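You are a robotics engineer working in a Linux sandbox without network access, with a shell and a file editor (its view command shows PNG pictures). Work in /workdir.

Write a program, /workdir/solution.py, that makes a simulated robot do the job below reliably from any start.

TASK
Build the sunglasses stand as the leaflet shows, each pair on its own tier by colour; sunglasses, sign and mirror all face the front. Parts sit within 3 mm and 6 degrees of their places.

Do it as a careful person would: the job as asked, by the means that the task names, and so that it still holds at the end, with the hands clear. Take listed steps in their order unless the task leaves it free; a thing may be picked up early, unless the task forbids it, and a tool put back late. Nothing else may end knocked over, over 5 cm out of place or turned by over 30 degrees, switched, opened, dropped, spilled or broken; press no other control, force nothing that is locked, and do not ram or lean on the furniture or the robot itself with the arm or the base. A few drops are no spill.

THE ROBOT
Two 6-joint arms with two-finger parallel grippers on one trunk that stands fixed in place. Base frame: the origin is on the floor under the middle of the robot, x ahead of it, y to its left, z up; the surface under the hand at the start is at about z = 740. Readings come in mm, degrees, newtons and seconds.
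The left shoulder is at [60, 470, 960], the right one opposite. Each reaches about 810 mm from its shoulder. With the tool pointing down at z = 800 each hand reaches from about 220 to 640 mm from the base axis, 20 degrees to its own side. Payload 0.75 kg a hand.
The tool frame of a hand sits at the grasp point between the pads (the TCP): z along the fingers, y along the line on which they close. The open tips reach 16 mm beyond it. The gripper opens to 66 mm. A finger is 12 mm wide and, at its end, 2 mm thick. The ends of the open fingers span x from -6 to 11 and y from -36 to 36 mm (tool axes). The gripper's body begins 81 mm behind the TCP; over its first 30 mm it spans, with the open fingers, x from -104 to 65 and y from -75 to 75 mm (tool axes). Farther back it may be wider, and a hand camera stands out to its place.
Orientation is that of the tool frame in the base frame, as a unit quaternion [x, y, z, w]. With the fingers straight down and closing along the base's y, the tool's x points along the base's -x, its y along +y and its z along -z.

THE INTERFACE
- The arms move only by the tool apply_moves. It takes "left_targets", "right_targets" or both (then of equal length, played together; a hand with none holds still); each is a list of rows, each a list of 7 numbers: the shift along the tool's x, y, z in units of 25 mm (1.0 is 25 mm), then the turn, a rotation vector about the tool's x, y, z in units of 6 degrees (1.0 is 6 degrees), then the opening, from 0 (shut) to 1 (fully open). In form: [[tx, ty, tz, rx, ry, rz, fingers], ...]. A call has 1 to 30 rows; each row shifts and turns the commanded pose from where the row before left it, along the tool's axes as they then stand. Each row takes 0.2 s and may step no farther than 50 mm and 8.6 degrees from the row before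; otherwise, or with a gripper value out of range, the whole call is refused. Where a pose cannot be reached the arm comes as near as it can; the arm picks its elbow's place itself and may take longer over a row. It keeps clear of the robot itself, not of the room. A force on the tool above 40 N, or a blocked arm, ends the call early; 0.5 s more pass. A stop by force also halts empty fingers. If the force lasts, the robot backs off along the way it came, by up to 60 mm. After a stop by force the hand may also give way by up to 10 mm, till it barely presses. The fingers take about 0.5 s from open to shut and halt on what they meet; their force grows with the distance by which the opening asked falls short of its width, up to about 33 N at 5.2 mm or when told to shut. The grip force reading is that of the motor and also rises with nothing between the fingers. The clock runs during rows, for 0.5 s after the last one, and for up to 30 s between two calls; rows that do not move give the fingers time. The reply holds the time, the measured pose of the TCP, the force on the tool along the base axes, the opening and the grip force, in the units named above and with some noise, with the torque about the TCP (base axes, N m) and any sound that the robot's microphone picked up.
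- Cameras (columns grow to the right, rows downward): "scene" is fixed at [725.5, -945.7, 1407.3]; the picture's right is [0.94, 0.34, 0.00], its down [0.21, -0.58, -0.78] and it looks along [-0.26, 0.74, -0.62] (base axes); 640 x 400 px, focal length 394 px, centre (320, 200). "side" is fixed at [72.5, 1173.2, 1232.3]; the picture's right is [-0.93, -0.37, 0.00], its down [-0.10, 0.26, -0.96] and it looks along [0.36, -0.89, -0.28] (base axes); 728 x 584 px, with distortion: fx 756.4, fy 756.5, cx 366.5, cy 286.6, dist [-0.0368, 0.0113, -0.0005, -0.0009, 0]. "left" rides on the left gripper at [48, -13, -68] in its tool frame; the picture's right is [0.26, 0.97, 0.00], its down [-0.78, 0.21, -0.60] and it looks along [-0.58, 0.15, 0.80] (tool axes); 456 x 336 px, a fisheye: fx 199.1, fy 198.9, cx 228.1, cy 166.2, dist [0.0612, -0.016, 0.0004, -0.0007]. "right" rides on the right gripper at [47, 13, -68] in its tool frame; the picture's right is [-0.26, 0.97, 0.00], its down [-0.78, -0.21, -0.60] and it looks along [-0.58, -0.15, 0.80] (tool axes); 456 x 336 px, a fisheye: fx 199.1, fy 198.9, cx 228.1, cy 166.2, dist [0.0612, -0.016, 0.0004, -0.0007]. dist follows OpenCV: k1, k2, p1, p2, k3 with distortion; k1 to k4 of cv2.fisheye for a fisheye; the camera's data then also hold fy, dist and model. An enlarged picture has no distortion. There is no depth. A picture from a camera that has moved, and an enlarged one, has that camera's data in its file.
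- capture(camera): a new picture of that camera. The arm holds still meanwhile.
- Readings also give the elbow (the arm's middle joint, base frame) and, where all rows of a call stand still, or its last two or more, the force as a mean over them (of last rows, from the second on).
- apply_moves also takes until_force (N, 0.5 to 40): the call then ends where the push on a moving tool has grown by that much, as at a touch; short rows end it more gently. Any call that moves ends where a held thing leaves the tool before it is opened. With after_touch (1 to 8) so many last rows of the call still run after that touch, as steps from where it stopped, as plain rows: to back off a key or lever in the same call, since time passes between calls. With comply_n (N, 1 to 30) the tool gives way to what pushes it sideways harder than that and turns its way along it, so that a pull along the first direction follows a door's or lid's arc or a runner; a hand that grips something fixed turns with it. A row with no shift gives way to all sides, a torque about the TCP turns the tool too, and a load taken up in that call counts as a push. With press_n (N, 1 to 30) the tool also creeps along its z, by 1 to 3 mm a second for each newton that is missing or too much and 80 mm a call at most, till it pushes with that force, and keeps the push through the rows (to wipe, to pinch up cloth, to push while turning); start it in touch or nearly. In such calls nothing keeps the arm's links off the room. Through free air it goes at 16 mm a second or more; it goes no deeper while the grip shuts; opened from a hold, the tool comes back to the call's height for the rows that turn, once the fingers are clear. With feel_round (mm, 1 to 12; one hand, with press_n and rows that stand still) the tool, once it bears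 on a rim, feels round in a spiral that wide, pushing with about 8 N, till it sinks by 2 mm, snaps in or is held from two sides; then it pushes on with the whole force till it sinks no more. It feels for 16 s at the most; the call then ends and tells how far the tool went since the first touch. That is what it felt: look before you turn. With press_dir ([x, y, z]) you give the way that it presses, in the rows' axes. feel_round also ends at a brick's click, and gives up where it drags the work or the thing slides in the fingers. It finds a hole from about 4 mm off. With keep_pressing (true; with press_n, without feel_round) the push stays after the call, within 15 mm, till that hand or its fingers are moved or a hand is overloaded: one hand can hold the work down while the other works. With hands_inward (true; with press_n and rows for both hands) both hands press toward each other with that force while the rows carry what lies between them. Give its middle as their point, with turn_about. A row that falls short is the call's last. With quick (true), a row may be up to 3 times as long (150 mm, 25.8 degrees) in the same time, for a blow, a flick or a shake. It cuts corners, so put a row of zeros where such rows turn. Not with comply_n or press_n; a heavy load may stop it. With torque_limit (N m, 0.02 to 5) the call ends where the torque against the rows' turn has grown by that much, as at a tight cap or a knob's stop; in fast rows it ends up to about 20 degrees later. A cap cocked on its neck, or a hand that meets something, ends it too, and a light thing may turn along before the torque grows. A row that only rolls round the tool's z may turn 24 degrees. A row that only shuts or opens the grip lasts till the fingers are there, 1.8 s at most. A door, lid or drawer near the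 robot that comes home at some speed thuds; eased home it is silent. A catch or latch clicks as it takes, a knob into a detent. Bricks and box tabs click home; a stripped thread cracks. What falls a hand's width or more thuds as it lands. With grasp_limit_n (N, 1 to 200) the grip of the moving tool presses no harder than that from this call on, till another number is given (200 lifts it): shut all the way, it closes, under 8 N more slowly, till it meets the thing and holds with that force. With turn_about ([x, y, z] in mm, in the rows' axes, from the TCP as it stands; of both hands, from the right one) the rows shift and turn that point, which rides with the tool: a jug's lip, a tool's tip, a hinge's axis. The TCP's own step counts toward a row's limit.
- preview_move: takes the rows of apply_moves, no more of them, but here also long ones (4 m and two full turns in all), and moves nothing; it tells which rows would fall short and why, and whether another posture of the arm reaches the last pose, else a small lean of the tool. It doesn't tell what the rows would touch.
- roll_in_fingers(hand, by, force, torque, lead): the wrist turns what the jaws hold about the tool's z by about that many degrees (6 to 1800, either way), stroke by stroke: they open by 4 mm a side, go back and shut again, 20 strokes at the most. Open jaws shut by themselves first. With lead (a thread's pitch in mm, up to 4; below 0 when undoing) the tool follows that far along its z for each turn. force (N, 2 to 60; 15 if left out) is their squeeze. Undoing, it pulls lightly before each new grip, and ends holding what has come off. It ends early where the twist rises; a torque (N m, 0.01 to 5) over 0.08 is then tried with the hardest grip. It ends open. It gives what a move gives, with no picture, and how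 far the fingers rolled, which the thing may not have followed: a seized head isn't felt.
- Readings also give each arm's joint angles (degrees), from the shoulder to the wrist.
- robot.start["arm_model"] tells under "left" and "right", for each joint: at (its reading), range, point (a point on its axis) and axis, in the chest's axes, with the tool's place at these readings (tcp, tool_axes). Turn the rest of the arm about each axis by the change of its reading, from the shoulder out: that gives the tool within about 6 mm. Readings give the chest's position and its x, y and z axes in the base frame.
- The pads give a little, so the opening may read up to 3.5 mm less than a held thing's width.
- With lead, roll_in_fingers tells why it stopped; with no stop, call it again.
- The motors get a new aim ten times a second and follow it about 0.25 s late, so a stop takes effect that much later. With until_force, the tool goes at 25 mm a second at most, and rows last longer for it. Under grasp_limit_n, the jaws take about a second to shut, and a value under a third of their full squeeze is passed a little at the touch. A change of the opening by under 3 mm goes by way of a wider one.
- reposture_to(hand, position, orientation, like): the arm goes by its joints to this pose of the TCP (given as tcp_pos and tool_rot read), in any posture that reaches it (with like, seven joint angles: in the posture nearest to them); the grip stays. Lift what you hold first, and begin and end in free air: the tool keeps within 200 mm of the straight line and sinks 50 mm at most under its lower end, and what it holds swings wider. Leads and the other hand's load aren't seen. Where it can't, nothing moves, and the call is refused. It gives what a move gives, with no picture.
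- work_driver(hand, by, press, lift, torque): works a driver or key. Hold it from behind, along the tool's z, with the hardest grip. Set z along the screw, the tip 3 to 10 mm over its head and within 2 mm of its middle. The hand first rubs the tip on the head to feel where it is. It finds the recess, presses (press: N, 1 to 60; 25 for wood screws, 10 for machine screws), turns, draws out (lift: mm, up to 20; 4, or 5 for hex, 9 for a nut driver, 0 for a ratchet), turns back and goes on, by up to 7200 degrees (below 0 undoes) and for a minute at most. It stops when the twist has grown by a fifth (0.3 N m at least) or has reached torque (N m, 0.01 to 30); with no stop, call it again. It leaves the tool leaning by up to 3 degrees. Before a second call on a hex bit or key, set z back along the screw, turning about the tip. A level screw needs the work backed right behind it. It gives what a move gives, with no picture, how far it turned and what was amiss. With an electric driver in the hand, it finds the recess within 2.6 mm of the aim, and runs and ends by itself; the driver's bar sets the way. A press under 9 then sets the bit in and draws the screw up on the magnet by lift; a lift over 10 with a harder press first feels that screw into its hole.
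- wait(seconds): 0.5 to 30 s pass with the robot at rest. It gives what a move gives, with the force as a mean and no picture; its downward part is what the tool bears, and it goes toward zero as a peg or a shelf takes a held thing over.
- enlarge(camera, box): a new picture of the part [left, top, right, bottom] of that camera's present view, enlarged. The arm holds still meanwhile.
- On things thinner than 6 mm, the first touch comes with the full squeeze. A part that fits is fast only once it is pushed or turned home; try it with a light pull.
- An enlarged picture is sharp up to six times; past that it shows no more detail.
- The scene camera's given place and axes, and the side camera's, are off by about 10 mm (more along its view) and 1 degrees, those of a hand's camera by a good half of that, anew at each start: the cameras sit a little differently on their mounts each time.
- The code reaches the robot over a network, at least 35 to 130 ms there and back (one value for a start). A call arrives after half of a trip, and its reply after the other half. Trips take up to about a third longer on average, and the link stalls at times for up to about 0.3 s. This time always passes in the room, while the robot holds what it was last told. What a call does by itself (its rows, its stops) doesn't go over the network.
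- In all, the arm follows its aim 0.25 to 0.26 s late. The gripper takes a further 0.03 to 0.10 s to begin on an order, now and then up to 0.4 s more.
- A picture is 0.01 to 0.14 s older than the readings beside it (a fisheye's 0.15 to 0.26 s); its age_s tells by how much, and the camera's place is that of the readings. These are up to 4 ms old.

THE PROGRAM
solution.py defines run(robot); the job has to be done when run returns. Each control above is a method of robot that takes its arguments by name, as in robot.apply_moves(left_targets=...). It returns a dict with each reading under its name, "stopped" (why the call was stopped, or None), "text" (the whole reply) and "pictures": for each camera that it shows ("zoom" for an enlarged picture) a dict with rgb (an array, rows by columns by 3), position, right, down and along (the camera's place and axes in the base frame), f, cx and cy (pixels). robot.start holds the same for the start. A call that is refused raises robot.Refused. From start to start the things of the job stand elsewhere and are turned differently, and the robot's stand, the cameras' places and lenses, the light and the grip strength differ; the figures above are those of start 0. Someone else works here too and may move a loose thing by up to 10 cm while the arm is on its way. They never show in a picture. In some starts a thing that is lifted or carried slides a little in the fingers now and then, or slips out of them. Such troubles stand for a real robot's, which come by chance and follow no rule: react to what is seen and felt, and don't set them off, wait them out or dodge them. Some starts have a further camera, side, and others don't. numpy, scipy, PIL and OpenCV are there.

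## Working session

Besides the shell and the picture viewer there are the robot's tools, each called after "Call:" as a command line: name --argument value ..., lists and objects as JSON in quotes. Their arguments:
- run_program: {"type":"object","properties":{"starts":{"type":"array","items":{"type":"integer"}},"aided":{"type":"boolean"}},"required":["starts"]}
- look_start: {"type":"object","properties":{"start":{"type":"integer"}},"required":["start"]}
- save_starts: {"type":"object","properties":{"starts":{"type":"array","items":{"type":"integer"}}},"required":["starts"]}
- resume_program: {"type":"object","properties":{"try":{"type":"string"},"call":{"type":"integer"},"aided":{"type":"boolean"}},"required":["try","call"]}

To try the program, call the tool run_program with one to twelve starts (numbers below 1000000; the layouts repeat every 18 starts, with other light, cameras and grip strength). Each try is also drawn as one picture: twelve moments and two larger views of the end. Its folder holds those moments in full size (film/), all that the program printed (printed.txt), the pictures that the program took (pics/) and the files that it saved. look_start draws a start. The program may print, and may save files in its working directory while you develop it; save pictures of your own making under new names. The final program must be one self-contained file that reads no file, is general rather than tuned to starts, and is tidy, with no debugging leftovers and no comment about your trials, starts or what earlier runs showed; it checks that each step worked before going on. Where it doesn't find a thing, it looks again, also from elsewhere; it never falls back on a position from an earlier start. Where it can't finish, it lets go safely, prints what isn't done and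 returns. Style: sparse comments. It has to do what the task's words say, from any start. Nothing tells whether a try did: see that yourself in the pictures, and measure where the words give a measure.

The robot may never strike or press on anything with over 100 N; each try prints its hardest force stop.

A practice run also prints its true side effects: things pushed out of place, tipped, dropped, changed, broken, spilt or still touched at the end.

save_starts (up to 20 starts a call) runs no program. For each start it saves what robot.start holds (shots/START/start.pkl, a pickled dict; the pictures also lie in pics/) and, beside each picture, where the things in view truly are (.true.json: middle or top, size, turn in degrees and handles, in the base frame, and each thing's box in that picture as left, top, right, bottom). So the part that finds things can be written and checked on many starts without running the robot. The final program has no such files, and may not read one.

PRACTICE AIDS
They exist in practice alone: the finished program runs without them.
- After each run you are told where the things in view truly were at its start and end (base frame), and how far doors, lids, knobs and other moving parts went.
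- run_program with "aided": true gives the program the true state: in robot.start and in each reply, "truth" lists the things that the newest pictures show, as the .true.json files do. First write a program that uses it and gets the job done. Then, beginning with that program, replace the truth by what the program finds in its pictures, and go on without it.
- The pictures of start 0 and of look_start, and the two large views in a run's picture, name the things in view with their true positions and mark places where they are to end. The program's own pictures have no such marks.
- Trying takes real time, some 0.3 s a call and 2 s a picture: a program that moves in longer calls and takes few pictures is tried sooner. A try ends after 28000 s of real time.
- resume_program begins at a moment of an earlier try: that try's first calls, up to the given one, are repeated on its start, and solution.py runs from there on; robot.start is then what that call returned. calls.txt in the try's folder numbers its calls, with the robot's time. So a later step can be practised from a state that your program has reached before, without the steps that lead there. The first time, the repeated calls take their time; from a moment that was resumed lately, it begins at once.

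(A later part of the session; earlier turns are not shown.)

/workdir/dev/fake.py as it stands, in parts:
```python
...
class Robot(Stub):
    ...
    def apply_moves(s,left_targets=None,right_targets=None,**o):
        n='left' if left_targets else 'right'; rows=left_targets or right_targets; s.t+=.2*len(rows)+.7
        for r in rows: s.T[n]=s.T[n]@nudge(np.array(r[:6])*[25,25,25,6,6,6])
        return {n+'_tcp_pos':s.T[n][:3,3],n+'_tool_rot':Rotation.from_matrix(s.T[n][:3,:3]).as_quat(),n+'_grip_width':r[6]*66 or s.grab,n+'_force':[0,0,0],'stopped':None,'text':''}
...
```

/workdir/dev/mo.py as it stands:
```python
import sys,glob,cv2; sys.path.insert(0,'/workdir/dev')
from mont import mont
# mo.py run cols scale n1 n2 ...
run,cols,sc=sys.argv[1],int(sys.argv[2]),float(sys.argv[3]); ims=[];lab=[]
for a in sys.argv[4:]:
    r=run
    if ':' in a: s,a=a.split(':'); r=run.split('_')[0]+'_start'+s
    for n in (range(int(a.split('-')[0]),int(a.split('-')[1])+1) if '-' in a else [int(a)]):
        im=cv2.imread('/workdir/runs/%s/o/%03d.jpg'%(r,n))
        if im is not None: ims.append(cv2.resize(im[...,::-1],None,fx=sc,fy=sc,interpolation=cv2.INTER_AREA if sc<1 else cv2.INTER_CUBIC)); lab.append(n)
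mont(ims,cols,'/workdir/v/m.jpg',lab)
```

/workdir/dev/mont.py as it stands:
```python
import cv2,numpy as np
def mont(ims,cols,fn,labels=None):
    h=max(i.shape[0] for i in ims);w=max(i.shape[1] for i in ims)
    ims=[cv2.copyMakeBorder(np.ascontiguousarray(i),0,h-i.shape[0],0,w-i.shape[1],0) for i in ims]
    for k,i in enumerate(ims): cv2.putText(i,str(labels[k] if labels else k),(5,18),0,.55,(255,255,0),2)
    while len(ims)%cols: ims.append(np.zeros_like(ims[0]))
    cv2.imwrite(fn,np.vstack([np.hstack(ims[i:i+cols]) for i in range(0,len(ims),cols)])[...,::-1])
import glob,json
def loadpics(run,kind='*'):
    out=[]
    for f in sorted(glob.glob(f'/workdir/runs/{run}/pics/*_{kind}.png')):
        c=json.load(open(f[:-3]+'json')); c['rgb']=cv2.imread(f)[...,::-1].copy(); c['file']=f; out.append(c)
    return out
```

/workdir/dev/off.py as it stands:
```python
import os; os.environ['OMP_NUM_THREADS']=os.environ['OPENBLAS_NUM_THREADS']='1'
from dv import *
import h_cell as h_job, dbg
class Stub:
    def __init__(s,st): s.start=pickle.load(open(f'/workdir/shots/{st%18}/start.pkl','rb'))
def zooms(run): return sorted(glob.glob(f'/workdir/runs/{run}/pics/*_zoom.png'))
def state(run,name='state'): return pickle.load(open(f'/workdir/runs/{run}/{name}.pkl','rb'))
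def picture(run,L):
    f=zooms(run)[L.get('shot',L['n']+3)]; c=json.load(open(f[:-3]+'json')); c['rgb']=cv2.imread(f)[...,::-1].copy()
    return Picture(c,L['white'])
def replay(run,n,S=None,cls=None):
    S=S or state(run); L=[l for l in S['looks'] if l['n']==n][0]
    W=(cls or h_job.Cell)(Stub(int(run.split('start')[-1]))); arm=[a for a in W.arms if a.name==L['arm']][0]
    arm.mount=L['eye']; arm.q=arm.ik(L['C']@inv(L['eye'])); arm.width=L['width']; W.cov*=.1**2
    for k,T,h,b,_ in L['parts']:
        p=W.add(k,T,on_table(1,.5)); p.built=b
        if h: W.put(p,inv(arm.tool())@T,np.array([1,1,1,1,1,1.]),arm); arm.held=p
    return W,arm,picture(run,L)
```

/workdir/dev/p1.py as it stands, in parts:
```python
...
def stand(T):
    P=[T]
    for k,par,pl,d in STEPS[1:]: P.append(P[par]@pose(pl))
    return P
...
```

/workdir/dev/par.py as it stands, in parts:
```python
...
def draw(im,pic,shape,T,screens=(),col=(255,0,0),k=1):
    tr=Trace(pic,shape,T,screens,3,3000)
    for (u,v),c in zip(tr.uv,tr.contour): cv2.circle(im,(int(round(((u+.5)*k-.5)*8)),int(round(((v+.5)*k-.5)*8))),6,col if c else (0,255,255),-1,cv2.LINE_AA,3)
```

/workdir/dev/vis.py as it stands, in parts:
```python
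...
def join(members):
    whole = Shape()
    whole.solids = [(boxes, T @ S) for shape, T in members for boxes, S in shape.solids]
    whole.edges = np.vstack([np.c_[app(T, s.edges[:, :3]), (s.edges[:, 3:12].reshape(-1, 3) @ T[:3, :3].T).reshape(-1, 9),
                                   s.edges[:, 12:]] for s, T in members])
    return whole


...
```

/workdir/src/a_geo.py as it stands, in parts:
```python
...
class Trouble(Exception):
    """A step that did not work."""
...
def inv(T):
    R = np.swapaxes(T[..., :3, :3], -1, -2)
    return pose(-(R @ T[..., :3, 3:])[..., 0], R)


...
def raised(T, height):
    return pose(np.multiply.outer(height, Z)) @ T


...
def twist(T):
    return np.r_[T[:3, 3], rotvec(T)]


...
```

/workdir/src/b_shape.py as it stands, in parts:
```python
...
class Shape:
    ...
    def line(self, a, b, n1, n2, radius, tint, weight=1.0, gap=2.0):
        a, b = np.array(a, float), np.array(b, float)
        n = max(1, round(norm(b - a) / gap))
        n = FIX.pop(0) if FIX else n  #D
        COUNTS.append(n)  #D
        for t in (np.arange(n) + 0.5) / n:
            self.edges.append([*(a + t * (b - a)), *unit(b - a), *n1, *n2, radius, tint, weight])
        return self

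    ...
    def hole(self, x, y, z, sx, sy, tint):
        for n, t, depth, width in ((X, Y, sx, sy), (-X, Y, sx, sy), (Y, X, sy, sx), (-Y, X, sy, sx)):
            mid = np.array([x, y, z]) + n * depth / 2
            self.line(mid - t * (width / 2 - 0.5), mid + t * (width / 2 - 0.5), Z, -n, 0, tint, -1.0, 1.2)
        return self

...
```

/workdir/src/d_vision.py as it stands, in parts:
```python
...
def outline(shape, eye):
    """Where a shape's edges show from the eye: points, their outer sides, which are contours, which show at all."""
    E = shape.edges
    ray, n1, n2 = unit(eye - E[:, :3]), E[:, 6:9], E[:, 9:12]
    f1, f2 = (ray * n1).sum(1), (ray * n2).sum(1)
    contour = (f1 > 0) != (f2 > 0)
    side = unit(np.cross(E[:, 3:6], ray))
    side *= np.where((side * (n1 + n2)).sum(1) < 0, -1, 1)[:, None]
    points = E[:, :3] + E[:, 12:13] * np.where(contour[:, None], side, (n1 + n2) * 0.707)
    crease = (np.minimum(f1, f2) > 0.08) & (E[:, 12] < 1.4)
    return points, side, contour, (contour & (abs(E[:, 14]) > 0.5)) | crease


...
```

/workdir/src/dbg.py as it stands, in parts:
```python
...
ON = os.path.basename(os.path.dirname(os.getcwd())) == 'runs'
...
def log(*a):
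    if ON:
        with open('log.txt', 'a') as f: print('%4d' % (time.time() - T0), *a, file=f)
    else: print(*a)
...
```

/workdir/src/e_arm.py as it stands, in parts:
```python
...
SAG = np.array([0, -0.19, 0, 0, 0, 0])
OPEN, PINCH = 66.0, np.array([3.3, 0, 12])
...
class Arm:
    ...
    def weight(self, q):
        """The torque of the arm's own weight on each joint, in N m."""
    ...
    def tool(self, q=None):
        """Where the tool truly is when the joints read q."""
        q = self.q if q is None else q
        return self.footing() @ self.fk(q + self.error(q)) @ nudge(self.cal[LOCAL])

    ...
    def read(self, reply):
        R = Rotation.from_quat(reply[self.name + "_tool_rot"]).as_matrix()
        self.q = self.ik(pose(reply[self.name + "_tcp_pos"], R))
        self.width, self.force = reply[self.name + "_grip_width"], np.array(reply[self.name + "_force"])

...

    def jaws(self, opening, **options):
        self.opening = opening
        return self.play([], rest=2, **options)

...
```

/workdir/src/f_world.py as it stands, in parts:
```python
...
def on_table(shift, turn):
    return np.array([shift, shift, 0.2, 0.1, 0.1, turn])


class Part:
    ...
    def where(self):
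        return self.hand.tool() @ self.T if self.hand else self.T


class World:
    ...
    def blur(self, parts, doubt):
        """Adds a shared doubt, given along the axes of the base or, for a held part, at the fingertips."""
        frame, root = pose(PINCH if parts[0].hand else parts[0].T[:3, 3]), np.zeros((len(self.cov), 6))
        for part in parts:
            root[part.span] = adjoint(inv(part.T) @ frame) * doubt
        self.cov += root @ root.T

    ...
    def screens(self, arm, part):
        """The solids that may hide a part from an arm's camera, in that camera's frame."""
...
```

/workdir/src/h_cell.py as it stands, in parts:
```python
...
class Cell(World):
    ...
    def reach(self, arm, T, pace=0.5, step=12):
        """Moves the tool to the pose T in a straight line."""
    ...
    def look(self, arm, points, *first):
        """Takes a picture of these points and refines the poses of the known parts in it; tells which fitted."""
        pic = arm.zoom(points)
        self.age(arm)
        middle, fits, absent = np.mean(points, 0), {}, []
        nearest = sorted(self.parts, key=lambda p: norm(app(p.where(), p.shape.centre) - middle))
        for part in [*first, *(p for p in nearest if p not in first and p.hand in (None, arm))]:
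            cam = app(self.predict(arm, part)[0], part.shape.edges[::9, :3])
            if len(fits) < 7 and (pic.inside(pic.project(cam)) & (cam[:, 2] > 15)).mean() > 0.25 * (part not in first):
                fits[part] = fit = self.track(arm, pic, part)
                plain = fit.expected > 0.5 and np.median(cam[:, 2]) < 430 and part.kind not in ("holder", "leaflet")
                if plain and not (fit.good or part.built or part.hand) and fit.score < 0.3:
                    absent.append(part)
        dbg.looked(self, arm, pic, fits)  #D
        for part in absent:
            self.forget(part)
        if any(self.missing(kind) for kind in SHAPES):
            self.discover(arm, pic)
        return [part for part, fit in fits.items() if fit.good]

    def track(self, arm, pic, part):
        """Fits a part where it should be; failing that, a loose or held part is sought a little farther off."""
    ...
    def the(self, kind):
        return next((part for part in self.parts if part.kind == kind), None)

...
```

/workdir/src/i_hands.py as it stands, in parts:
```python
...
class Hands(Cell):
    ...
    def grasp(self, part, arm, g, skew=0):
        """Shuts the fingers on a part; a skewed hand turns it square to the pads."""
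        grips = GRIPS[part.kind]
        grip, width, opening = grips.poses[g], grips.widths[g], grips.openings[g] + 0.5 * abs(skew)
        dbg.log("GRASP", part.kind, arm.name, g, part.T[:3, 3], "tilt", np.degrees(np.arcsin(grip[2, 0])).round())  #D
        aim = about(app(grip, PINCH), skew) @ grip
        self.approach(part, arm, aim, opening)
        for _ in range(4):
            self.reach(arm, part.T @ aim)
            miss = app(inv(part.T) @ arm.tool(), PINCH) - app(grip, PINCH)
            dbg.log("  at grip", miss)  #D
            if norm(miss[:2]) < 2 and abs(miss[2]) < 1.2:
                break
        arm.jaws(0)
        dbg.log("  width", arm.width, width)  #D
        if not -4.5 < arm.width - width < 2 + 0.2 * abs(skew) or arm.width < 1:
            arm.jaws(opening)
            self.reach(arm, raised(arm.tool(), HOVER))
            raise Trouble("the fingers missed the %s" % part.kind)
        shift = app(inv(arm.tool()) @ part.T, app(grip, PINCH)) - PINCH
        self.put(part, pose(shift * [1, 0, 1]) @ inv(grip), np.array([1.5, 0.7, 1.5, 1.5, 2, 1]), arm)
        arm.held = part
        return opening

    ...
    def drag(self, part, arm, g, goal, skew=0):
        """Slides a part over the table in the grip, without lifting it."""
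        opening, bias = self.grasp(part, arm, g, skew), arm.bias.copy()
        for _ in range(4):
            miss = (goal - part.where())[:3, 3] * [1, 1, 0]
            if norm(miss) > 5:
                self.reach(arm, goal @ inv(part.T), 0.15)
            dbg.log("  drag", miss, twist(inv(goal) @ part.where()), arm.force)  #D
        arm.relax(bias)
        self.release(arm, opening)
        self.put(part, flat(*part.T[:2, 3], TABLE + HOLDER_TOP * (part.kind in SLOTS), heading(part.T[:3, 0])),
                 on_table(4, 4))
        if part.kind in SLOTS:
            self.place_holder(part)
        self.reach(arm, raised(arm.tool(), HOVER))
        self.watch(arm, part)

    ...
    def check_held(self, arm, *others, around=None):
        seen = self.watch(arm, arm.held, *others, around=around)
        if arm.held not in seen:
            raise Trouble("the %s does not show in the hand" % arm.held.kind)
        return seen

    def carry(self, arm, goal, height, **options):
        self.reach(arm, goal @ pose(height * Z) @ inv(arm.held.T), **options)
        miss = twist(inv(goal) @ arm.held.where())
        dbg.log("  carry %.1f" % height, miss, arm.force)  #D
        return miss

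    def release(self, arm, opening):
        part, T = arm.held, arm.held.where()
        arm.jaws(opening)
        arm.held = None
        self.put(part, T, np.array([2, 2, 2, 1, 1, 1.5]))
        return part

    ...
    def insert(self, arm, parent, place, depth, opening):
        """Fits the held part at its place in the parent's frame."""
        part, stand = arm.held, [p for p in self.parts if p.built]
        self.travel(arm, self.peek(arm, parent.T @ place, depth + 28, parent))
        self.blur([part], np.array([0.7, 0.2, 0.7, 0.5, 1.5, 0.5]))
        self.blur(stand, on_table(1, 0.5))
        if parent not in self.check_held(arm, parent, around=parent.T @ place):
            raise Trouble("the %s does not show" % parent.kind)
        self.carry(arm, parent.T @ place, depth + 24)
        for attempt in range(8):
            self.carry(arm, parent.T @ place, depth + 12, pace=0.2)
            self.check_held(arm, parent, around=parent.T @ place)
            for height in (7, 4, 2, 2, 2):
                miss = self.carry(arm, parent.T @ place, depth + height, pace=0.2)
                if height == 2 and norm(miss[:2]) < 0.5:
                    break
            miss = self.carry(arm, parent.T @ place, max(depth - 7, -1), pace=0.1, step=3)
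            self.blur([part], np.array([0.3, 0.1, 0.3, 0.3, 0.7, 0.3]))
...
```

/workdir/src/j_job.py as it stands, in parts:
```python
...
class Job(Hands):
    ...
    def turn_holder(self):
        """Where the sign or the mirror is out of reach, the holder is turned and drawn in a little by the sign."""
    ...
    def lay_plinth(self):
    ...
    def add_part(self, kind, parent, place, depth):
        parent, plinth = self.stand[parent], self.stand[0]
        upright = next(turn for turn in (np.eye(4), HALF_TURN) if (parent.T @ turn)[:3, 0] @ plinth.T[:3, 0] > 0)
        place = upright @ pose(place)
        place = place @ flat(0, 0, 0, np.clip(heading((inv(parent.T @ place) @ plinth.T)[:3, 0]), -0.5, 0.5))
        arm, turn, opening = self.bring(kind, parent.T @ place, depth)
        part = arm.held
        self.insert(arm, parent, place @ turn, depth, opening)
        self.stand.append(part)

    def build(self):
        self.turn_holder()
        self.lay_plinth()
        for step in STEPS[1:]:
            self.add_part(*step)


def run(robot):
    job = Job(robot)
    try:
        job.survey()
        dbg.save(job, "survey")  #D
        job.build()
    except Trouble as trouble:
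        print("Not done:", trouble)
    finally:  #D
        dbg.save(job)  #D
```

Call:
run_program --starts '[54,71]'

```text
start 54: the program ran to its end; ended at 243 s after 178 calls; force stops 0; side effects: cs sign is still touched; picture: runs/014_start54/film.png
truly, at the start (base frame, mm): stand plinth middle [432.0, -114.0, 777.0], turned 70.0 degrees; tier beam middle [685.0, -315.0, 752.0], turned -149.0 degrees; grooved bar middle [727.0, -490.0, 747.0], turned -98.0 degrees; temple bar middle [511.0, -484.0, 748.0], turned -90.0 degrees; show sunglasses middle [337.0, 263.0, 762.0], turned -73.0 degrees; stand post middle [311.0, -253.0, 786.0], turned 85.0 degrees; tier beam middle [334.0, -310.0, 752.0], turned -89.0 degrees; grooved bar middle [480.0, -278.0, 747.0], turned 46.0 degrees; temple bar middle [555.0, -509.0, 748.0], turned 90.0 degrees; show sunglasses middle [348.0, 71.0, 761.0], turned -99.0 degrees; stand post middle [287.0, -41.0, 786.0], turned -117.0 degrees; tier beam middle [299.0, -452.0, 752.0], turned 156.0 degrees; grooved bar middle [678.0, -131.0, 747.0], turned 77.0 degrees; temple bar middle [623.0, -507.0, 748.0], turned -94.0 degrees; show sunglasses middle [490.0, 115.0, 763.0], turned -97.0 degrees; stand post middle [586.0, -17.0, 786.0], turned 136.0 degrees
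truly, at the end (base frame, mm): stand plinth middle [355.0, -16.0, 777.0], turned 70.0 degrees; tier beam middle [685.0, -315.0, 752.0], turned -149.0 degrees; grooved bar middle [727.0, -490.0, 747.0], turned -98.0 degrees; temple bar middle [511.0, -484.0, 748.0], turned -90.0 degrees; show sunglasses middle [337.0, 263.0, 762.0], turned -73.0 degrees; stand post middle [311.0, -253.0, 786.0], turned 85.0 degrees; tier beam middle [334.0, -310.0, 752.0], turned -89.0 degrees; grooved bar middle [480.0, -278.0, 747.0], turned 46.0 degrees; temple bar middle [555.0, -509.0, 748.0], turned 90.0 degrees; show sunglasses middle [462.0, 422.0, 761.0], turned -14.0 degrees; stand post middle [584.0, -141.0, 786.0], turned -23.0 degrees; tier beam middle [299.0, -452.0, 752.0], turned 156.0 degrees; grooved bar middle [678.0, -131.0, 747.0], turned 77.0 degrees; temple bar middle [623.0, -507.0, 748.0], turned -94.0 degrees; show sunglasses middle [497.0, 114.0, 763.0], turned -98.0 degrees; stand post middle [586.0, -17.0, 786.0], turned 136.0 degrees
Not done: the sign does not go in

start 71: the program ran to its end; ended at 177 s after 123 calls; force stops 0; side effects: cs sign is still touched; picture: runs/014_start71/film.png
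truly, at the start (base frame, mm): stand plinth middle [435.0, -120.0, 777.0], turned -89.0 degrees; tier beam middle [339.0, -250.0, 752.0], turned 69.0 degrees; grooved bar middle [587.0, -379.0, 747.0], turned -8.0 degrees; temple bar middle [612.0, -534.0, 748.0], turned -76.0 degrees; show sunglasses middle [350.0, 282.0, 762.0], turned -128.0 degrees; stand post middle [463.0, -272.0, 786.0], turned -157.0 degrees; tier beam middle [322.0, -379.0, 752.0], turned 59.0 degrees; grooved bar middle [625.0, -72.0, 747.0], turned 108.0 degrees; temple bar middle [689.0, -247.0, 748.0], turned 106.0 degrees; show sunglasses middle [304.0, 90.0, 761.0], turned -92.0 degrees; stand post middle [407.0, -14.0, 786.0], turned 93.0 degrees; tier beam middle [412.0, -543.0, 752.0], turned -14.0 degrees; grooved bar middle [585.0, -259.0, 747.0], turned -58.0 degrees; temple bar middle [506.0, -525.0, 748.0], turned 87.0 degrees; show sunglasses middle [500.0, 53.0, 763.0], turned -64.0 degrees; stand post middle [376.0, 57.0, 786.0], turned -95.0 degrees
truly, at the end (base frame, mm): stand plinth middle [355.0, -87.0, 777.0], turned -89.0 degrees; tier beam middle [339.0, -250.0, 752.0], turned 69.0 degrees; grooved bar middle [587.0, -379.0, 747.0], turned -8.0 degrees; temple bar middle [612.0, -534.0, 748.0], turned -76.0 degrees; show sunglasses middle [350.0, 282.0, 762.0], turned -128.0 degrees; stand post middle [463.0, -272.0, 786.0], turned -157.0 degrees; tier beam middle [322.0, -379.0, 752.0], turned 59.0 degrees; grooved bar middle [625.0, -72.0, 747.0], turned 108.0 degrees; temple bar middle [689.0, -247.0, 748.0], turned 106.0 degrees; show sunglasses middle [304.0, 90.0, 761.0], turned -92.0 degrees; stand post middle [560.0, 288.0, 786.0], turned -77.0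 degrees; tier beam middle [412.0, -543.0, 752.0], turned -14.0 degrees; grooved bar middle [585.0, -259.0, 747.0], turned -58.0 degrees; temple bar middle [506.0, -525.0, 748.0], turned 87.0 degrees; show sunglasses middle [498.0, 52.0, 763.0], turned -60.0 degrees; stand post middle [376.0, 57.0, 786.0], turned -95.0 degrees
Not done: the sign does not show in the hand
```

```bash
cd /workdir/runs; grep -v -e found -e tried 014_start71/log.txt | sed -n '/HOLDER/,$p' | cut -c1-170 | head -70; echo; grep -v -e found -e tried 014_start54/log.txt | sed -n '/GRASP sign/,$p' | cut -c1-150 | head -42
```

```text
  70 HOLDER inf 57.99008561077593 20.0 [-26.2  23.2]
  70 GRASP sign left 38 [634.1 154.8 757.9] tilt 36.0
  75 L28 l sign[0.69 0.49 0.97 n70 s1.7] holder[0.48 0.48 0.49 n55 s1.3]
  77 L29 l sign[0.69 0.53 0.96 n104 s2.3] holder[0.44 0.44 0.49 n50 s1.2]
  78   at grip [ 1.8 -1.1 -3.3]
  79   at grip [-0.8 -0.8 -1.2]
  79   width 3.8 5
  81   drag [-22.6  12.   -0. ] [-0.2  0.7  0.4  0.2 -0.1 -0.1] [12.2 -4.3  1.1]
  81   drag [-0.7 -0.3 -0. ] [-0.2  0.7  0.4  0.2 -0.1 -0.1] [12.2 -4.3  1.1]
  81   drag [-0.7 -0.3 -0. ] [-0.2  0.7  0.4  0.2 -0.1 -0.1] [12.2 -4.3  1.1]
  81   drag [-0.7 -0.3 -0. ] [-0.2  0.7  0.4  0.2 -0.1 -0.1] [12.2 -4.3  1.1]
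  85 L30 l sign[0.77 0.51 0.97 n96 s0.8] holder[0.51 0.47 0.60 n59 s0.7]
  89 SITE [360. -80.] -88.93969453873024 283.87709536956964
  90 SHIFT post [414.   -9.3] [568.4 292.6] 17
  90 GRASP post left 58 [414.   -9.3 740.1] tilt 9.0
  94 L31 l post[0.43 0.37 0.98 n223 s2.5]
  96 L32 l post[0.44 0.35 0.93 n255 s1.3]
  96   at grip [ 0.1  0.7 -0.2]
  97   width 46.8 48
  99 L33 l post[0.51 0.43 0.94 n252 s0.9] post[0.66 0.50 0.95 n53 s1.0] !teal[0.00 0.00 0.00 n0 s0.0]
  99   held [ 1.3  0.1 -0.7 -0.2  0.2  0.1]
 106 L34 l post[0.46 0.38 0.97 n253 s0.4] sign[0.48 0.48 0.82 n39 s1.5] !mirror[0.00 0.00 0.00 n0 s0.0] holder[0.47 0.47 0.88 n72 s1.3]
 107   carry 15.0 [ 1.1  1.9 17.8  0.4 -0.3 -0. ] [-3.8  2.3  0.6]
 108   carry 4.0 [-2.  -0.   2.9 -0.2  0.5 -0.1] [-3.6  1.4  2.8]
 110   carry -1.5 [-0.7  1.   2.6  0.1  0.2 -0.2] [-3.6  1.2 10. ]
 111   carry -3.5 [-0.4  1.4  2.7 -0.  -0.1 -0. ] [-9.4  3.6 13.9]
 114 L35 l post[0.43 0.38 0.98 n253 s2.8]
 114 GRASP plinth right 11 [ 442.2 -117.9  740.2] tilt 0.0
 119 L36 r plinth[0.57 0.54 0.55 n452 s1.3]
 121 L37 r plinth[0.64 0.53 0.76 n492 s1.7] post[0.73 0.47 0.77 n28 s1.1] teal[0.56 0.47 0.75 n64 s0.9]
 121   at grip [-0.5  2.2  1.6]
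 122   at grip [ 1.4 -0.5 -1.4]
 123   at grip [-1.2  2.   1.6]
 123   at grip [-1.1  1.6  1.4]
 124   width 23.6 24
 129   drag [-82.6  36.9  -0. ] [ 8.5 12.3 -0.   0.6 -0.4 -1.5] [ 8.2  3.9 -0.7]
 130   drag [-12.5   8.3   0. ] [ 3.   3.3  0.4 -0.  -0.1 -0.5] [ 4.5  1.8 -0.5]
 130   drag [-3.3  2.9 -0. ] [ 3.   3.3  0.4 -0.  -0.1 -0.5] [ 4.5  1.8 -0.5]
 130   drag [-3.3  2.9 -0. ] [ 3.   3.3  0.4 -0.  -0.1 -0.5] [ 4.5  1.8 -0.5]
 134 L38 r plinth[0.60 0.55 0.57 n461 s0.8] teal[0.50 0.41 0.67 n158 s1.1]
 137 SITE [363.2 -83.9] -89.48349108927611 214.55706740934716
 137 GRASP sign left 8 [609.3 167.6 758. ] tilt -27.0
 147 L39 l sign[0.35 0.36 0.97 n209 s1.4] holder[0.47 0.44 0.66 n67 s0.6]
 150 L40 l !sign[0.29 0.29 0.87 n218 s3.2] holder[0.56 0.47 0.44 n41 s1.2]
 150   forget sign [609.5 168.4 758. ]
 151   at grip [-0.2 -1.1  1. ]
 152   width 3.9 5
 155 L41 l !sign[0.30 0.26 0.50 n144 s1.3] mirror[0.71 0.52 0.89 n75 s1.5] holder[0.37 0.25 0.45 n65 s3.1] !gbar[0.00 0.00 0.00 n0 s0.0]

 120 GRASP sign left 15 [528.9 281.3 758. ] tilt 36.0
 128 L28 l sign[0.74 0.50 0.96 n57 s0.8] holder[0.49 0.46 0.85 n61 s0.4] mirror[0.49 0.46 0.78 n33 s0.7]
 131 L29 l sign[0.35 0.36 0.95 n207 s0.9] holder[0.47 0.47 0.71 n55 s0.7] mirror[0.64 0.50 0.75 n30 s0.5]
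 132   at grip [1.7 3.8 3.9]
 133   at grip [-2.5 -2.  -1.4]
 134   at grip [-0.5  1.  -1.4]
 135   at grip [-1.2 -0.9 -1.8]
 136   width 4.0 5
 139 L30 l sign[0.38 0.39 0.84 n115 s1.8] !mirror[0.29 0.23 0.90 n85 s4.4] !holder[0.22 0.08 0.83 n52 s0.3]
 139   held [-3.1  0.6 -2.  -1.4 -1.7 -0.5]
 148 L31 l sign[0.47 0.39 0.87 n102 s1.1] plinth[0.65 0.60 0.97 n235 s1.0]
 149   carry 34.0 [-0.3  1.2 35.9  0.  -0.3 -0.3] [-6.7  7.1  2.3]
 151   carry 22.0 [ 1.8  0.6 21.4  0.4 -0.3 -0.1] [-2.8  3.8  1.5]
 152 L32 l sign[0.47 0.39 0.93 n99 s0.7] plinth[0.57 0.45 0.74 n79 s0.7]
 153   carry 17.0 [-0.5 -1.4 19.2 -0.4  0.4 -0. ] [ 0.9 -0.2  2.6]
 154   carry 14.0 [ 0.8 -0.4 14.3 -0.1  0.  -0.1] [-1.   1.4  2.1]
 155   carry 12.0 [ 0.3  0.5 12.5  0.  -0.2 -0.2] [0.5 0.3 2.2]
 156   carry 12.0 [-0.4  1.  10.7 -0.  -0.2 -0.1] [-2.   2.5  1.7]
 157   carry 12.0 [ 1.  -0.4 11.9  0.1  0.2  0.1] [-6.8  5.7  0.6]
 159   carry 3.0 [-1.  -2.6 10.1 -0.2  0.3  0.5] [-6.9  7.   6.7]
 160 L33 l sign[0.50 0.40 0.93 n94 s0.9] plinth[0.63 0.46 0.76 n52 s0.9]
 160   try 0 seen [ 0.2 -2.6 10.4 -0.   0.3  0.6]
 161   carry 22.0 [ 1.5  3.4 13.3  0.6 -0.4 -0.2] [ 8.  -9.2 -4.4]
 162 L34 l sign[0.52 0.40 0.91 n92 s0.9] plinth[0.52 0.39 0.73 n82 s0.4]
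 164   carry 17.0 [-0.6 -1.4 18.3 -0.4 -0.3 -0.4] [-1.5  0.7 -3.1]
 165   carry 14.0 [ 0.5 -0.8 14.9 -0.4  0.2 -0.2] [ 0.8 -0.5  0.7]
 166   carry 12.0 [ 0.4  0.7 12.   0.  -0.2 -0.1] [-5.7  4.8  1. ]
 166   carry 12.0 [-0.9  0.4 12.5 -0.   0.2 -0.2] [-6.3  5.3  1.9]
 167   carry 12.0 [-0.7 -1.5 12.  -0.4  0.   0.2] [-2.2  2.1  1.6]
 168   carry 3.0 [-2.4 -3.3  9.9 -0.5  0.4  0.2] [-4.4  4.   4. ]
 169 L35 l sign[0.53 0.39 0.91 n91 s1.0] plinth[0.64 0.47 0.78 n49 s0.9]
 169   try 1 seen [-0.9 -3.6  9.9 -0.4  0.3  0.4]
 170   carry 22.0 [ 0.   4.7 13.5  0.7 -0.1 -0.3] [ 7.2 -7.9 -4.1]
 171 L36 l sign[0.54 0.39 0.91 n88 s0.9] plinth[0.54 0.41 0.69 n80 s0.6]
 173   carry 17.0 [ 0.  -2.  17.3 -0.3 -0.1  0.1] [ 7.1 -5.3 -3.6]
 174   carry 14.0 [-0.4  1.2 14.5 -0.   0.2 -0.1] [ 1.  -0.4  0.8]
 175   carry 12.0 [ 0.1 -0.7 13.2 -0.  -0.3 -0.1] [-6.9  6.4  1.7]
 176   carry 12.0 [-0.8 -0.7 13.5 -0.1  0.1 -0.3] [ 3.9 -3.2 -2.3]
 177   carry 12.0 [-0.5  0.4 12.1 -0.   0.  -0.1] [ 7.5 -6.4 -2.2]
 180   carry 3.0 [-1.  -0.7  8.5  0.1  0.5  0.4] [-7.   7.3  9.9]
 181 L37 l sign[0.61 0.39 0.96 n75 s0.8] plinth[0.59 0.42 0.79 n51 s0.7]
 181   try 2 seen [-0.3 -0.8  8.7  0.2  0.6  0.4]
```

```bash
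cd /workdir/dev; python mo.py 014_start54 4 0.9 29 30 31 32 33 37 71:39 71:41
```

```text
(no output)
```

View /workdir/v/m.jpg

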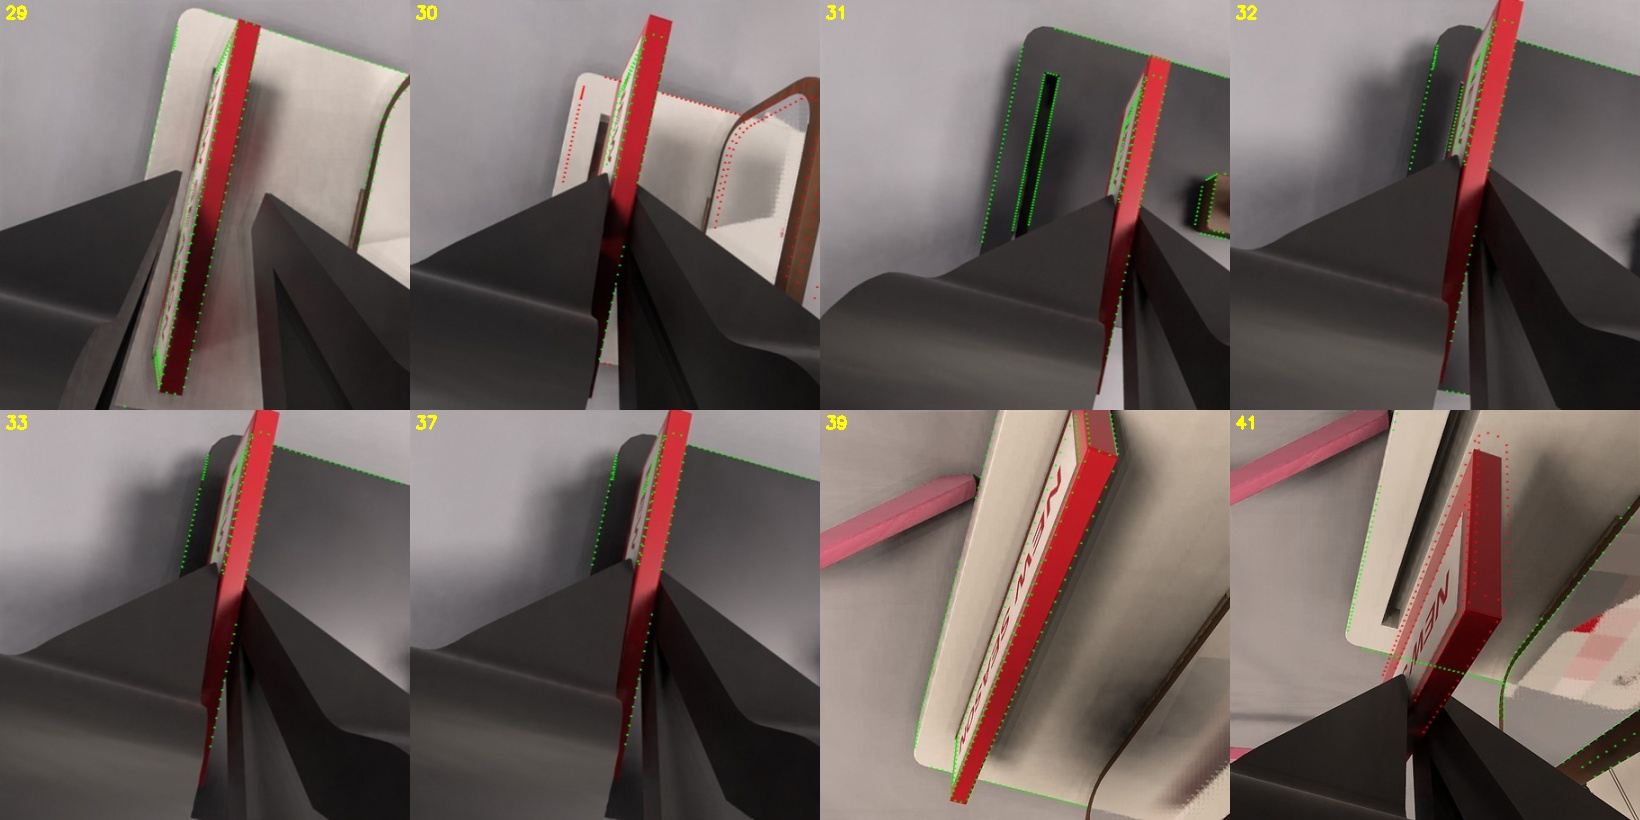

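```bash
cd /workdir; sed -n '1,4p;100,102p' runs/014_start54/calls.txt | cut -c1-200; cd src; python - <<'E'
s=open('b_shape.py').read()
s=s.replace("n = max(1, round(norm(b - a) / gap))","n = max(round(norm(b - a) / gap), min(8, 1 + int(norm(b - a) / 0.5)))")
open('b_shape.py','w').write(s)
s=open('d_vision.py').read()
s=s.replace('''    return points, side, contour, (contour & (abs(E[:, 14]) > 0.5)) | crease''','''    grazing = (E[:, 14] < 0) & (f1 < 0.25)
    return points, side, contour, ((contour & (abs(E[:, 14]) > 0.5)) | crease) & ~grazing''')
open('d_vision.py','w').write(s)
s=open('dbg.py').read()
s+='''
CALLS = [0]
class Counted:
    def __init__(s, r): s.r = r; s.start = r.start
    def __getattr__(s, n):
        f = getattr(s.r, n)
        def g(**k):
            CALLS[0] += 1; out = f(**k)
            if out.get('stopped') or k.get('press_n'): log('  REPLY', out['stopped'], '|', ' '.join(l for l in out['text'].split('\\n') if not l.startswith(('left_', 'right_', 'chest', 'time')))[:330])
            return out
        return g
def checkpoint(job, label=''):
    if not ON: return
    robot = job.arms[0].robot; shapes = [p.shape for p in job.parts]
    for a in job.arms: a.robot = None
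    for p in job.parts: p.shape = None
    os.makedirs('ck', exist_ok=True); pickle.dump(job, open('ck/%d.pkl' % CALLS[0], 'wb'))
    for a in job.arms: a.robot = robot
    for p, s in zip(job.parts, shapes): p.shape = s
    log('CHECKPOINT', CALLS[0], label)
def restore(robot, run, call):
    import c_parts
    job = pickle.load(open('/workdir/runs/%s/ck/%d.pkl' % (run, call), 'rb')); CALLS[0] = call
    for a in job.arms: a.robot = Counted(robot) if robot else None
    for p in job.parts: p.shape = c_parts.SHAPES[p.kind]
    return job
'''
open('dbg.py','w').write(s)
s=open('j_job.py').read()
s=s.replace('''    job = Job(robot)
''','''    robot = dbg.Counted(robot)  #D
    job = Job(robot)
''')
s=s.replace('''        parent, plinth = self.stand[parent], self.stand[0]
''','''        dbg.checkpoint(self, kind)  #D
        parent, plinth = self.stand[parent], self.stand[0]
''')
s=s.replace('''        self.turn_holder()
        self.lay_plinth()
        for step in STEPS[1:]:
''','''        if not self.stand:
            dbg.checkpoint(self, "start")  #D
            self.turn_holder()
            self.lay_plinth()
        for step in STEPS[len(self.stand):]:
''')
open('j_job.py','w').write(s)
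E
cd ../dev; cat > w7.py <<'E'
from off import *
ims=[]
for r,n in (('014_start54',29),('014_start54',30),('014_start54',31),('014_start71',39),('014_start71',40),('014_start71',41)):
    W,arm,pic=replay(r,n); p=W.the('sign') or W.add('sign',W.the('holder').T@SLOTS['sign'],on_table(1,1))
    if p.hand: W.blur([p],np.array([2,.7,2,1.5,3,1]))
    T0=p.T; f=W.track(arm,pic,p); print(n,f.good,round(f.score,2),round(f.weakest,2),f.n,twist(inv(T0)@p.T))
    im=pic.rgb.copy(); draw(im,pic,p.shape,f.T,W.screens(arm,p),col=(0,255,0)); ims.append(im)
mont(ims,3,'/workdir/v/m.jpg')
E
python w7.py
```

```text
1 1.2 s apply_moves
2 1.3 s enlarge
3 2.6 s apply_moves
4 2.7 s enlarge
100 158.3 s apply_moves
101 159.4 s apply_moves
102 160.6 s apply_moves
29 True 0.67 0.55 122 [-0.   -0.11  0.    0.   -0.    0.01]
30 True 0.71 0.24 67 [-0.21  2.89  0.34  6.15 -0.21  0.03]
31 True 0.88 0.55 74 [-3.33  2.5   1.9   5.74  1.07  0.07]
39 True 0.7 0.62 122 [-0.16 -0.31  0.01  0.01  0.    0.18]
40 True 0.59 0.55 133 [-0.03 -0.16 -0.    0.01 -0.    0.07]
41 False 0.09 0.1 94 [0. 0. 0. 0. 0. 0.]
```

View /workdir/v/m.jpg

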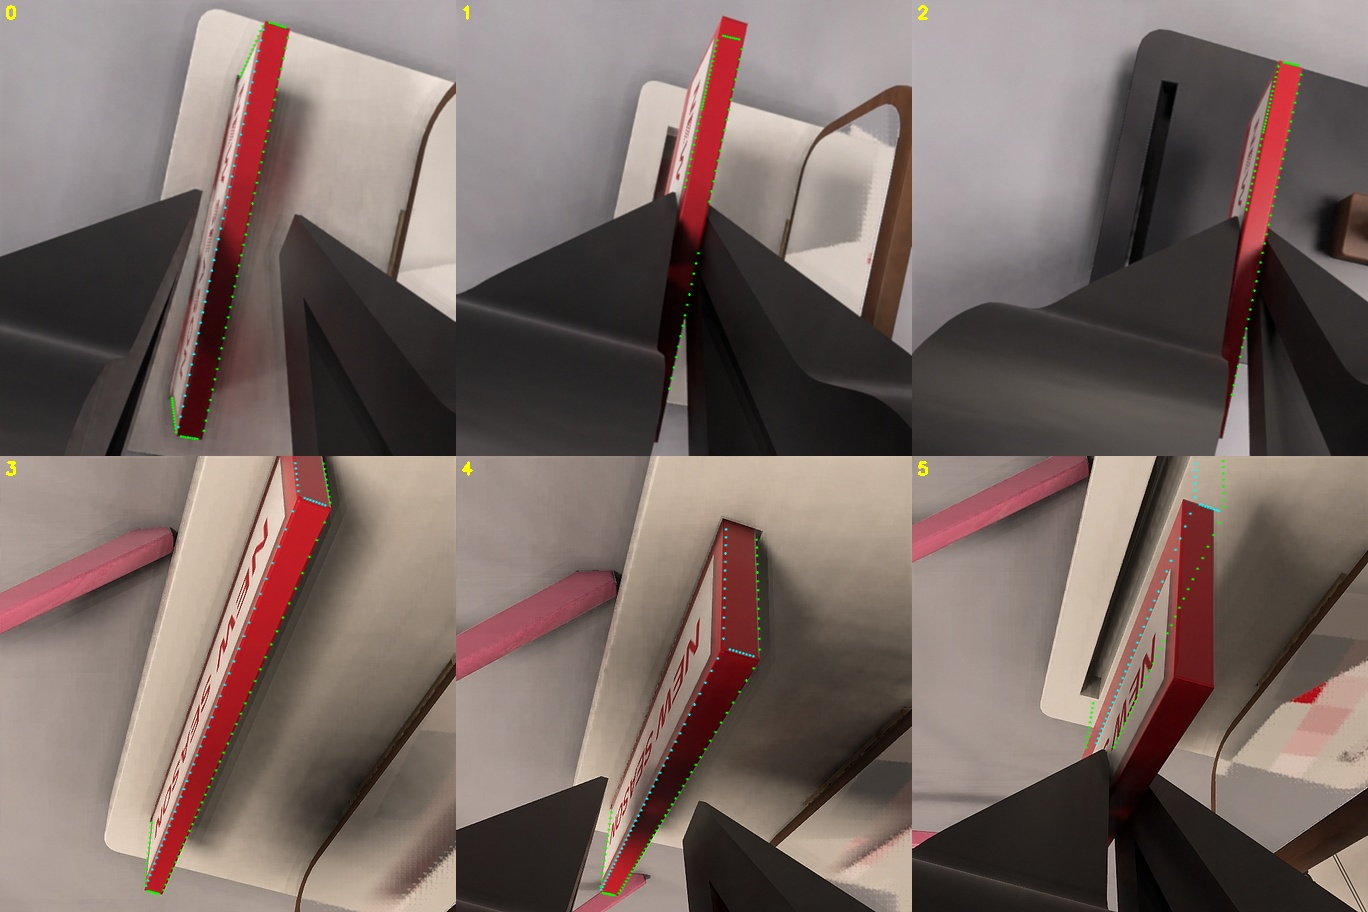

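```bash
cd /workdir/src; python - <<'E'
s=open('e_arm.py').read()
s=s.replace('''    def jaws(self''','''    def feel(self, way, force, spiral):
        """Presses along this way of the base frame, feeling round for the hole."""
        rows = {self.name + "_targets": [[0, 0, 0, 0, 0, 0, self.opening / OPEN]] * 2}
        reply = self.robot.apply_moves(**rows, press_n=force, press_dir=(way @ self.tool()[:3, :3]).tolist(),
                                       feel_round=spiral)
        self.read(reply)
        self.command = self.q + self.bias + SAG * self.weight(self.q)
        dbg.log(self.robot.preview_move(**rows)["text"][:400])  #D

    def jaws(self''')
open('e_arm.py','w').write(s)
s=open('i_hands.py').read()
s=s.replace("np.array([1.5, 0.7, 1.5, 1.5, 2, 1]), arm)","np.array([2, 0.3, 2, 0.6, 2, 0.6]), arm)")
a=s.index("        for attempt in range(8):"); b=s.index("        self.release(arm, opening)\n        self.reach(arm, raised(arm.tool(), 30))")
s=s[:a]+'''        for attempt in range(3):
            self.carry(arm, parent.T @ place, depth + 12, pace=0.2)
            self.check_held(arm, parent, around=parent.T @ place)
            for height in (7, 3, 3, 3):
                miss = self.carry(arm, parent.T @ place, depth + height, pace=0.2)
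                if height == 3 and norm(miss[:2]) < 0.8:
                    break
            arm.feel(-Z, 12, 4)
            dbg.log("  felt", twist(inv(parent.T @ place) @ part.where()), arm.force)  #D
            self.blur([part], np.array([0.7, 0.1, 0.7, 0.3, 1.5, 0.3]))
            self.blur(stand, on_table(0.5, 0.3))
            self.check_held(arm, parent, around=parent.T @ place)
            miss = twist(inv(parent.T @ place) @ part.where())
            dbg.log("  try", attempt, "seen", miss)  #D
            if miss[2] < 2.5:
                break
        else:
            raise Trouble("the %s does not go in" % part.kind)
'''+s[b:]
s=s.replace('''        self.release(arm, opening)
        self.reach(arm, raised(arm.tool(), 30))
''','''        T0 = arm.tool()  #D
        self.release(arm, opening)
        dbg.log("  released", twist(inv(T0) @ arm.tool()))  #D
        T0 = raised(arm.tool(), 30)  #D
        self.reach(arm, raised(arm.tool(), 30))
        dbg.log("  raised", twist(inv(T0) @ arm.tool()))  #D
''')
open('i_hands.py','w').write(s)
s=open('h_cell.py').read()
s=s.replace("if plain and not (fit.good or part.built or part.hand) and fit.score < 0.3:","if plain and not (fit.good or part.built or part.hand) and fit.score < 0.3 and fit.fill < 0.75:")
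open('h_cell.py','w').write(s)
E
cat > ../dev/lg.sh <<'E'
#!/bin/bash
# lg.sh run from_pattern nlines [width]
grep -v -e '  found' -e '  tried' /workdir/runs/$1/log.txt | sed -n "/$2/,\$p" | cut -c1-${4:-150} | head -${3:-60}
E
chmod +x ../dev/lg.sh
```

```text
(no output)
```

Call:
run_program --starts '[54]'

```text
start 54: the program ran to its end; ended at 243 s after 130 calls; force stops 0; side effects: cs sign is still touched; picture: runs/015_start54/film.png
truly, at the start (base frame, mm): stand plinth middle [432.0, -114.0, 777.0], turned 70.0 degrees; tier beam middle [685.0, -315.0, 752.0], turned -149.0 degrees; grooved bar middle [727.0, -490.0, 747.0], turned -98.0 degrees; temple bar middle [511.0, -484.0, 748.0], turned -90.0 degrees; show sunglasses middle [337.0, 263.0, 762.0], turned -73.0 degrees; stand post middle [311.0, -253.0, 786.0], turned 85.0 degrees; tier beam middle [334.0, -310.0, 752.0], turned -89.0 degrees; grooved bar middle [480.0, -278.0, 747.0], turned 46.0 degrees; temple bar middle [555.0, -509.0, 748.0], turned 90.0 degrees; show sunglasses middle [348.0, 71.0, 761.0], turned -99.0 degrees; stand post middle [287.0, -41.0, 786.0], turned -117.0 degrees; tier beam middle [299.0, -452.0, 752.0], turned 156.0 degrees; grooved bar middle [678.0, -131.0, 747.0], turned 77.0 degrees; temple bar middle [623.0, -507.0, 748.0], turned -94.0 degrees; show sunglasses middle [490.0, 115.0, 763.0], turned -97.0 degrees; stand post middle [586.0, -17.0, 786.0], turned 136.0 degrees
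truly, at the end (base frame, mm): stand plinth middle [356.0, -17.0, 777.0], turned 70.0 degrees; tier beam middle [685.0, -315.0, 752.0], turned -149.0 degrees; grooved bar middle [727.0, -490.0, 747.0], turned -98.0 degrees; temple bar middle [511.0, -484.0, 748.0], turned -90.0 degrees; show sunglasses middle [337.0, 263.0, 762.0], turned -73.0 degrees; stand post middle [311.0, -253.0, 786.0], turned 85.0 degrees; tier beam middle [334.0, -310.0, 752.0], turned -89.0 degrees; grooved bar middle [480.0, -278.0, 747.0], turned 46.0 degrees; temple bar middle [555.0, -509.0, 748.0], turned 90.0 degrees; show sunglasses middle [463.0, 420.0, 761.0], turned -14.0 degrees; stand post middle [584.0, -143.0, 786.0], turned -23.0 degrees; tier beam middle [299.0, -452.0, 752.0], turned 156.0 degrees; grooved bar middle [678.0, -131.0, 747.0], turned 77.0 degrees; temple bar middle [623.0, -507.0, 748.0], turned -94.0 degrees; show sunglasses middle [494.0, 114.0, 763.0], turned -98.0 degrees; stand post middle [586.0, -17.0, 786.0], turned 136.0 degrees
Not done: the sign does not go in
```

```bash
cd /workdir/dev; ./lg.sh 015_start54 "CHECKPOINT.*sign" 60 330; python mo.py 015_start54 4 0.8 30-37
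```

```text
 115 CHECKPOINT 91 sign
 115 GRASP sign left 15 [529.1 281.5 758. ] tilt 36.0
 121 L28 l sign[0.77 0.52 0.97 n69 s0.7] holder[0.50 0.47 0.83 n61 s0.4] mirror[0.49 0.47 0.80 n34 s0.7]
 123 L29 l sign[0.69 0.56 0.97 n120 s0.7] holder[0.48 0.47 0.69 n55 s0.4] mirror[0.64 0.50 0.77 n31 s0.6]
 124   at grip [ 0.8 -0.1  0.1]
 125   width 4.0 5
 127 L30 l sign[0.51 0.46 0.83 n93 s0.3] mirror[0.63 0.55 0.92 n107 s2.4] holder[0.48 0.46 0.93 n54 s2.0]
 128   held [ 0.3 -0.  -0.4 -0.1  0.  -0.1]
 133 L31 l sign[0.57 0.53 0.90 n90 s1.9] plinth[0.66 0.60 0.95 n262 s1.5]
 134   carry 34.0 [ 1.8  1.3 35.3 -0.2 -0.5 -0.4] [-1.5  1.6  2.3]
 135   carry 22.0 [-1.3  0.3 23.1 -0.2  0.2 -0.4] [-6.1  6.8  2.7]
 135 L32 l sign[0.59 0.55 0.91 n91 s1.2] plinth[0.62 0.43 0.68 n59 s0.6]
 136   carry 17.0 [-1.7  0.4 17.   0.2 -0.   0.1] [-5.7  7.   2.2]
 137   carry 13.0 [-0.7 -0.2 12.7 -0.2  0.6  0.3] [-3.8  2.5  2.4]
 149   REPLY None | left joints allow a turn about the tool's z of: [270.0, -80.0] the left tool went since the first touch: [3.7, -0.3, -4.9]
 150 every row is in reach
 150   felt [ 0.5 -4.3  7.8  0.   1.1 -0.5] [ 6.8 -4.8  8. ]
 150 L33 l sign[0.54 0.50 0.85 n87 s2.8] plinth[0.59 0.45 0.58 n56 s3.6]
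 150   try 0 seen [-0.6 -3.1  8.1  0.2  4.8 -1. ]
 152   carry 22.0 [ 3.1  2.  10.1  0.2 -0.9 -0.3] [ 3.8 -2.8 -2.3]
 153 L34 l sign[0.57 0.54 0.77 n91 s2.9] plinth[0.50 0.36 0.58 n84 s1.9]
 154   carry 17.0 [ 2.8  1.5 12.  -0.1 -0.5 -0.3] [ 3.1 -2.6 -2.2]
 155   carry 13.0 [ 2.4  1.6 12.3  0.2 -0.5 -0.2] [-1.9  4.   2.2]
 156   carry 13.0 [ 1.4  1.1 11.3  0.4 -0.1  0.1] [-3.5  7.2  4. ]
 157   carry 13.0 [-2.3  1.2 11.6  0.   0.2 -0. ] [-3.7  5.4  1.5]
 170   REPLY None | left joints allow a turn about the tool's z of: [270.0, -70.0] the left tool went since the first touch: [1.2, 0.7, -3.9]
 170 every row is in reach
 170   felt [-2.5 -1.5  7.4 -1.8  1.6  0.4] [ 0.2  1.  12.7]
 171 L35 l sign[0.50 0.46 0.74 n85 s2.7] plinth[0.58 0.42 0.57 n55 s1.5]
 171   try 1 seen [-3.5 -0.7  8.  -1.5  4.9 -0.6]
 173   carry 22.0 [ 1.1  3.6 10.3  1.  -0.8 -0.1] [-2.3  5.8  6.4]
 174 L36 l sign[0.56 0.53 0.74 n91 s2.0] !plinth[0.40 0.25 0.41 n95 s5.1]
 174   carry 17.0 [ 1.2  3.  10.7  0.8 -0.2  0. ] [-4.5  6.8  7.3]
 175   carry 13.0 [ 1.4  1.7 10.1  0.7 -0.5 -0.2] [-8.2 11.   9.2]
 176   carry 13.0 [ 1.   1.6  9.8  0.7 -0.3  0.2] [ 1.7 -0.7  3.4]
 177   carry 13.0 [ 0.5  1.6  9.8  0.6 -0.2  0.2] [ 6.5 -2.4  5. ]
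 191   REPLY None | left joints allow a turn about the tool's z of: [280.0, -70.0] the left tool went since the first touch: [0.8, -0.6, -2.2]
 191 every row is in reach
 191   felt [-4.  -1.5  7.7 -2.5  1.2 -0. ] [ 10.1 -10.4   7.7]
 192 L37 l sign[0.60 0.51 0.62 n86 s3.0] plinth[0.58 0.40 0.54 n62 s2.2]
 192   try 2 seen [-4.3 -0.1  8.3 -2.6  7.9 -0.2]
```

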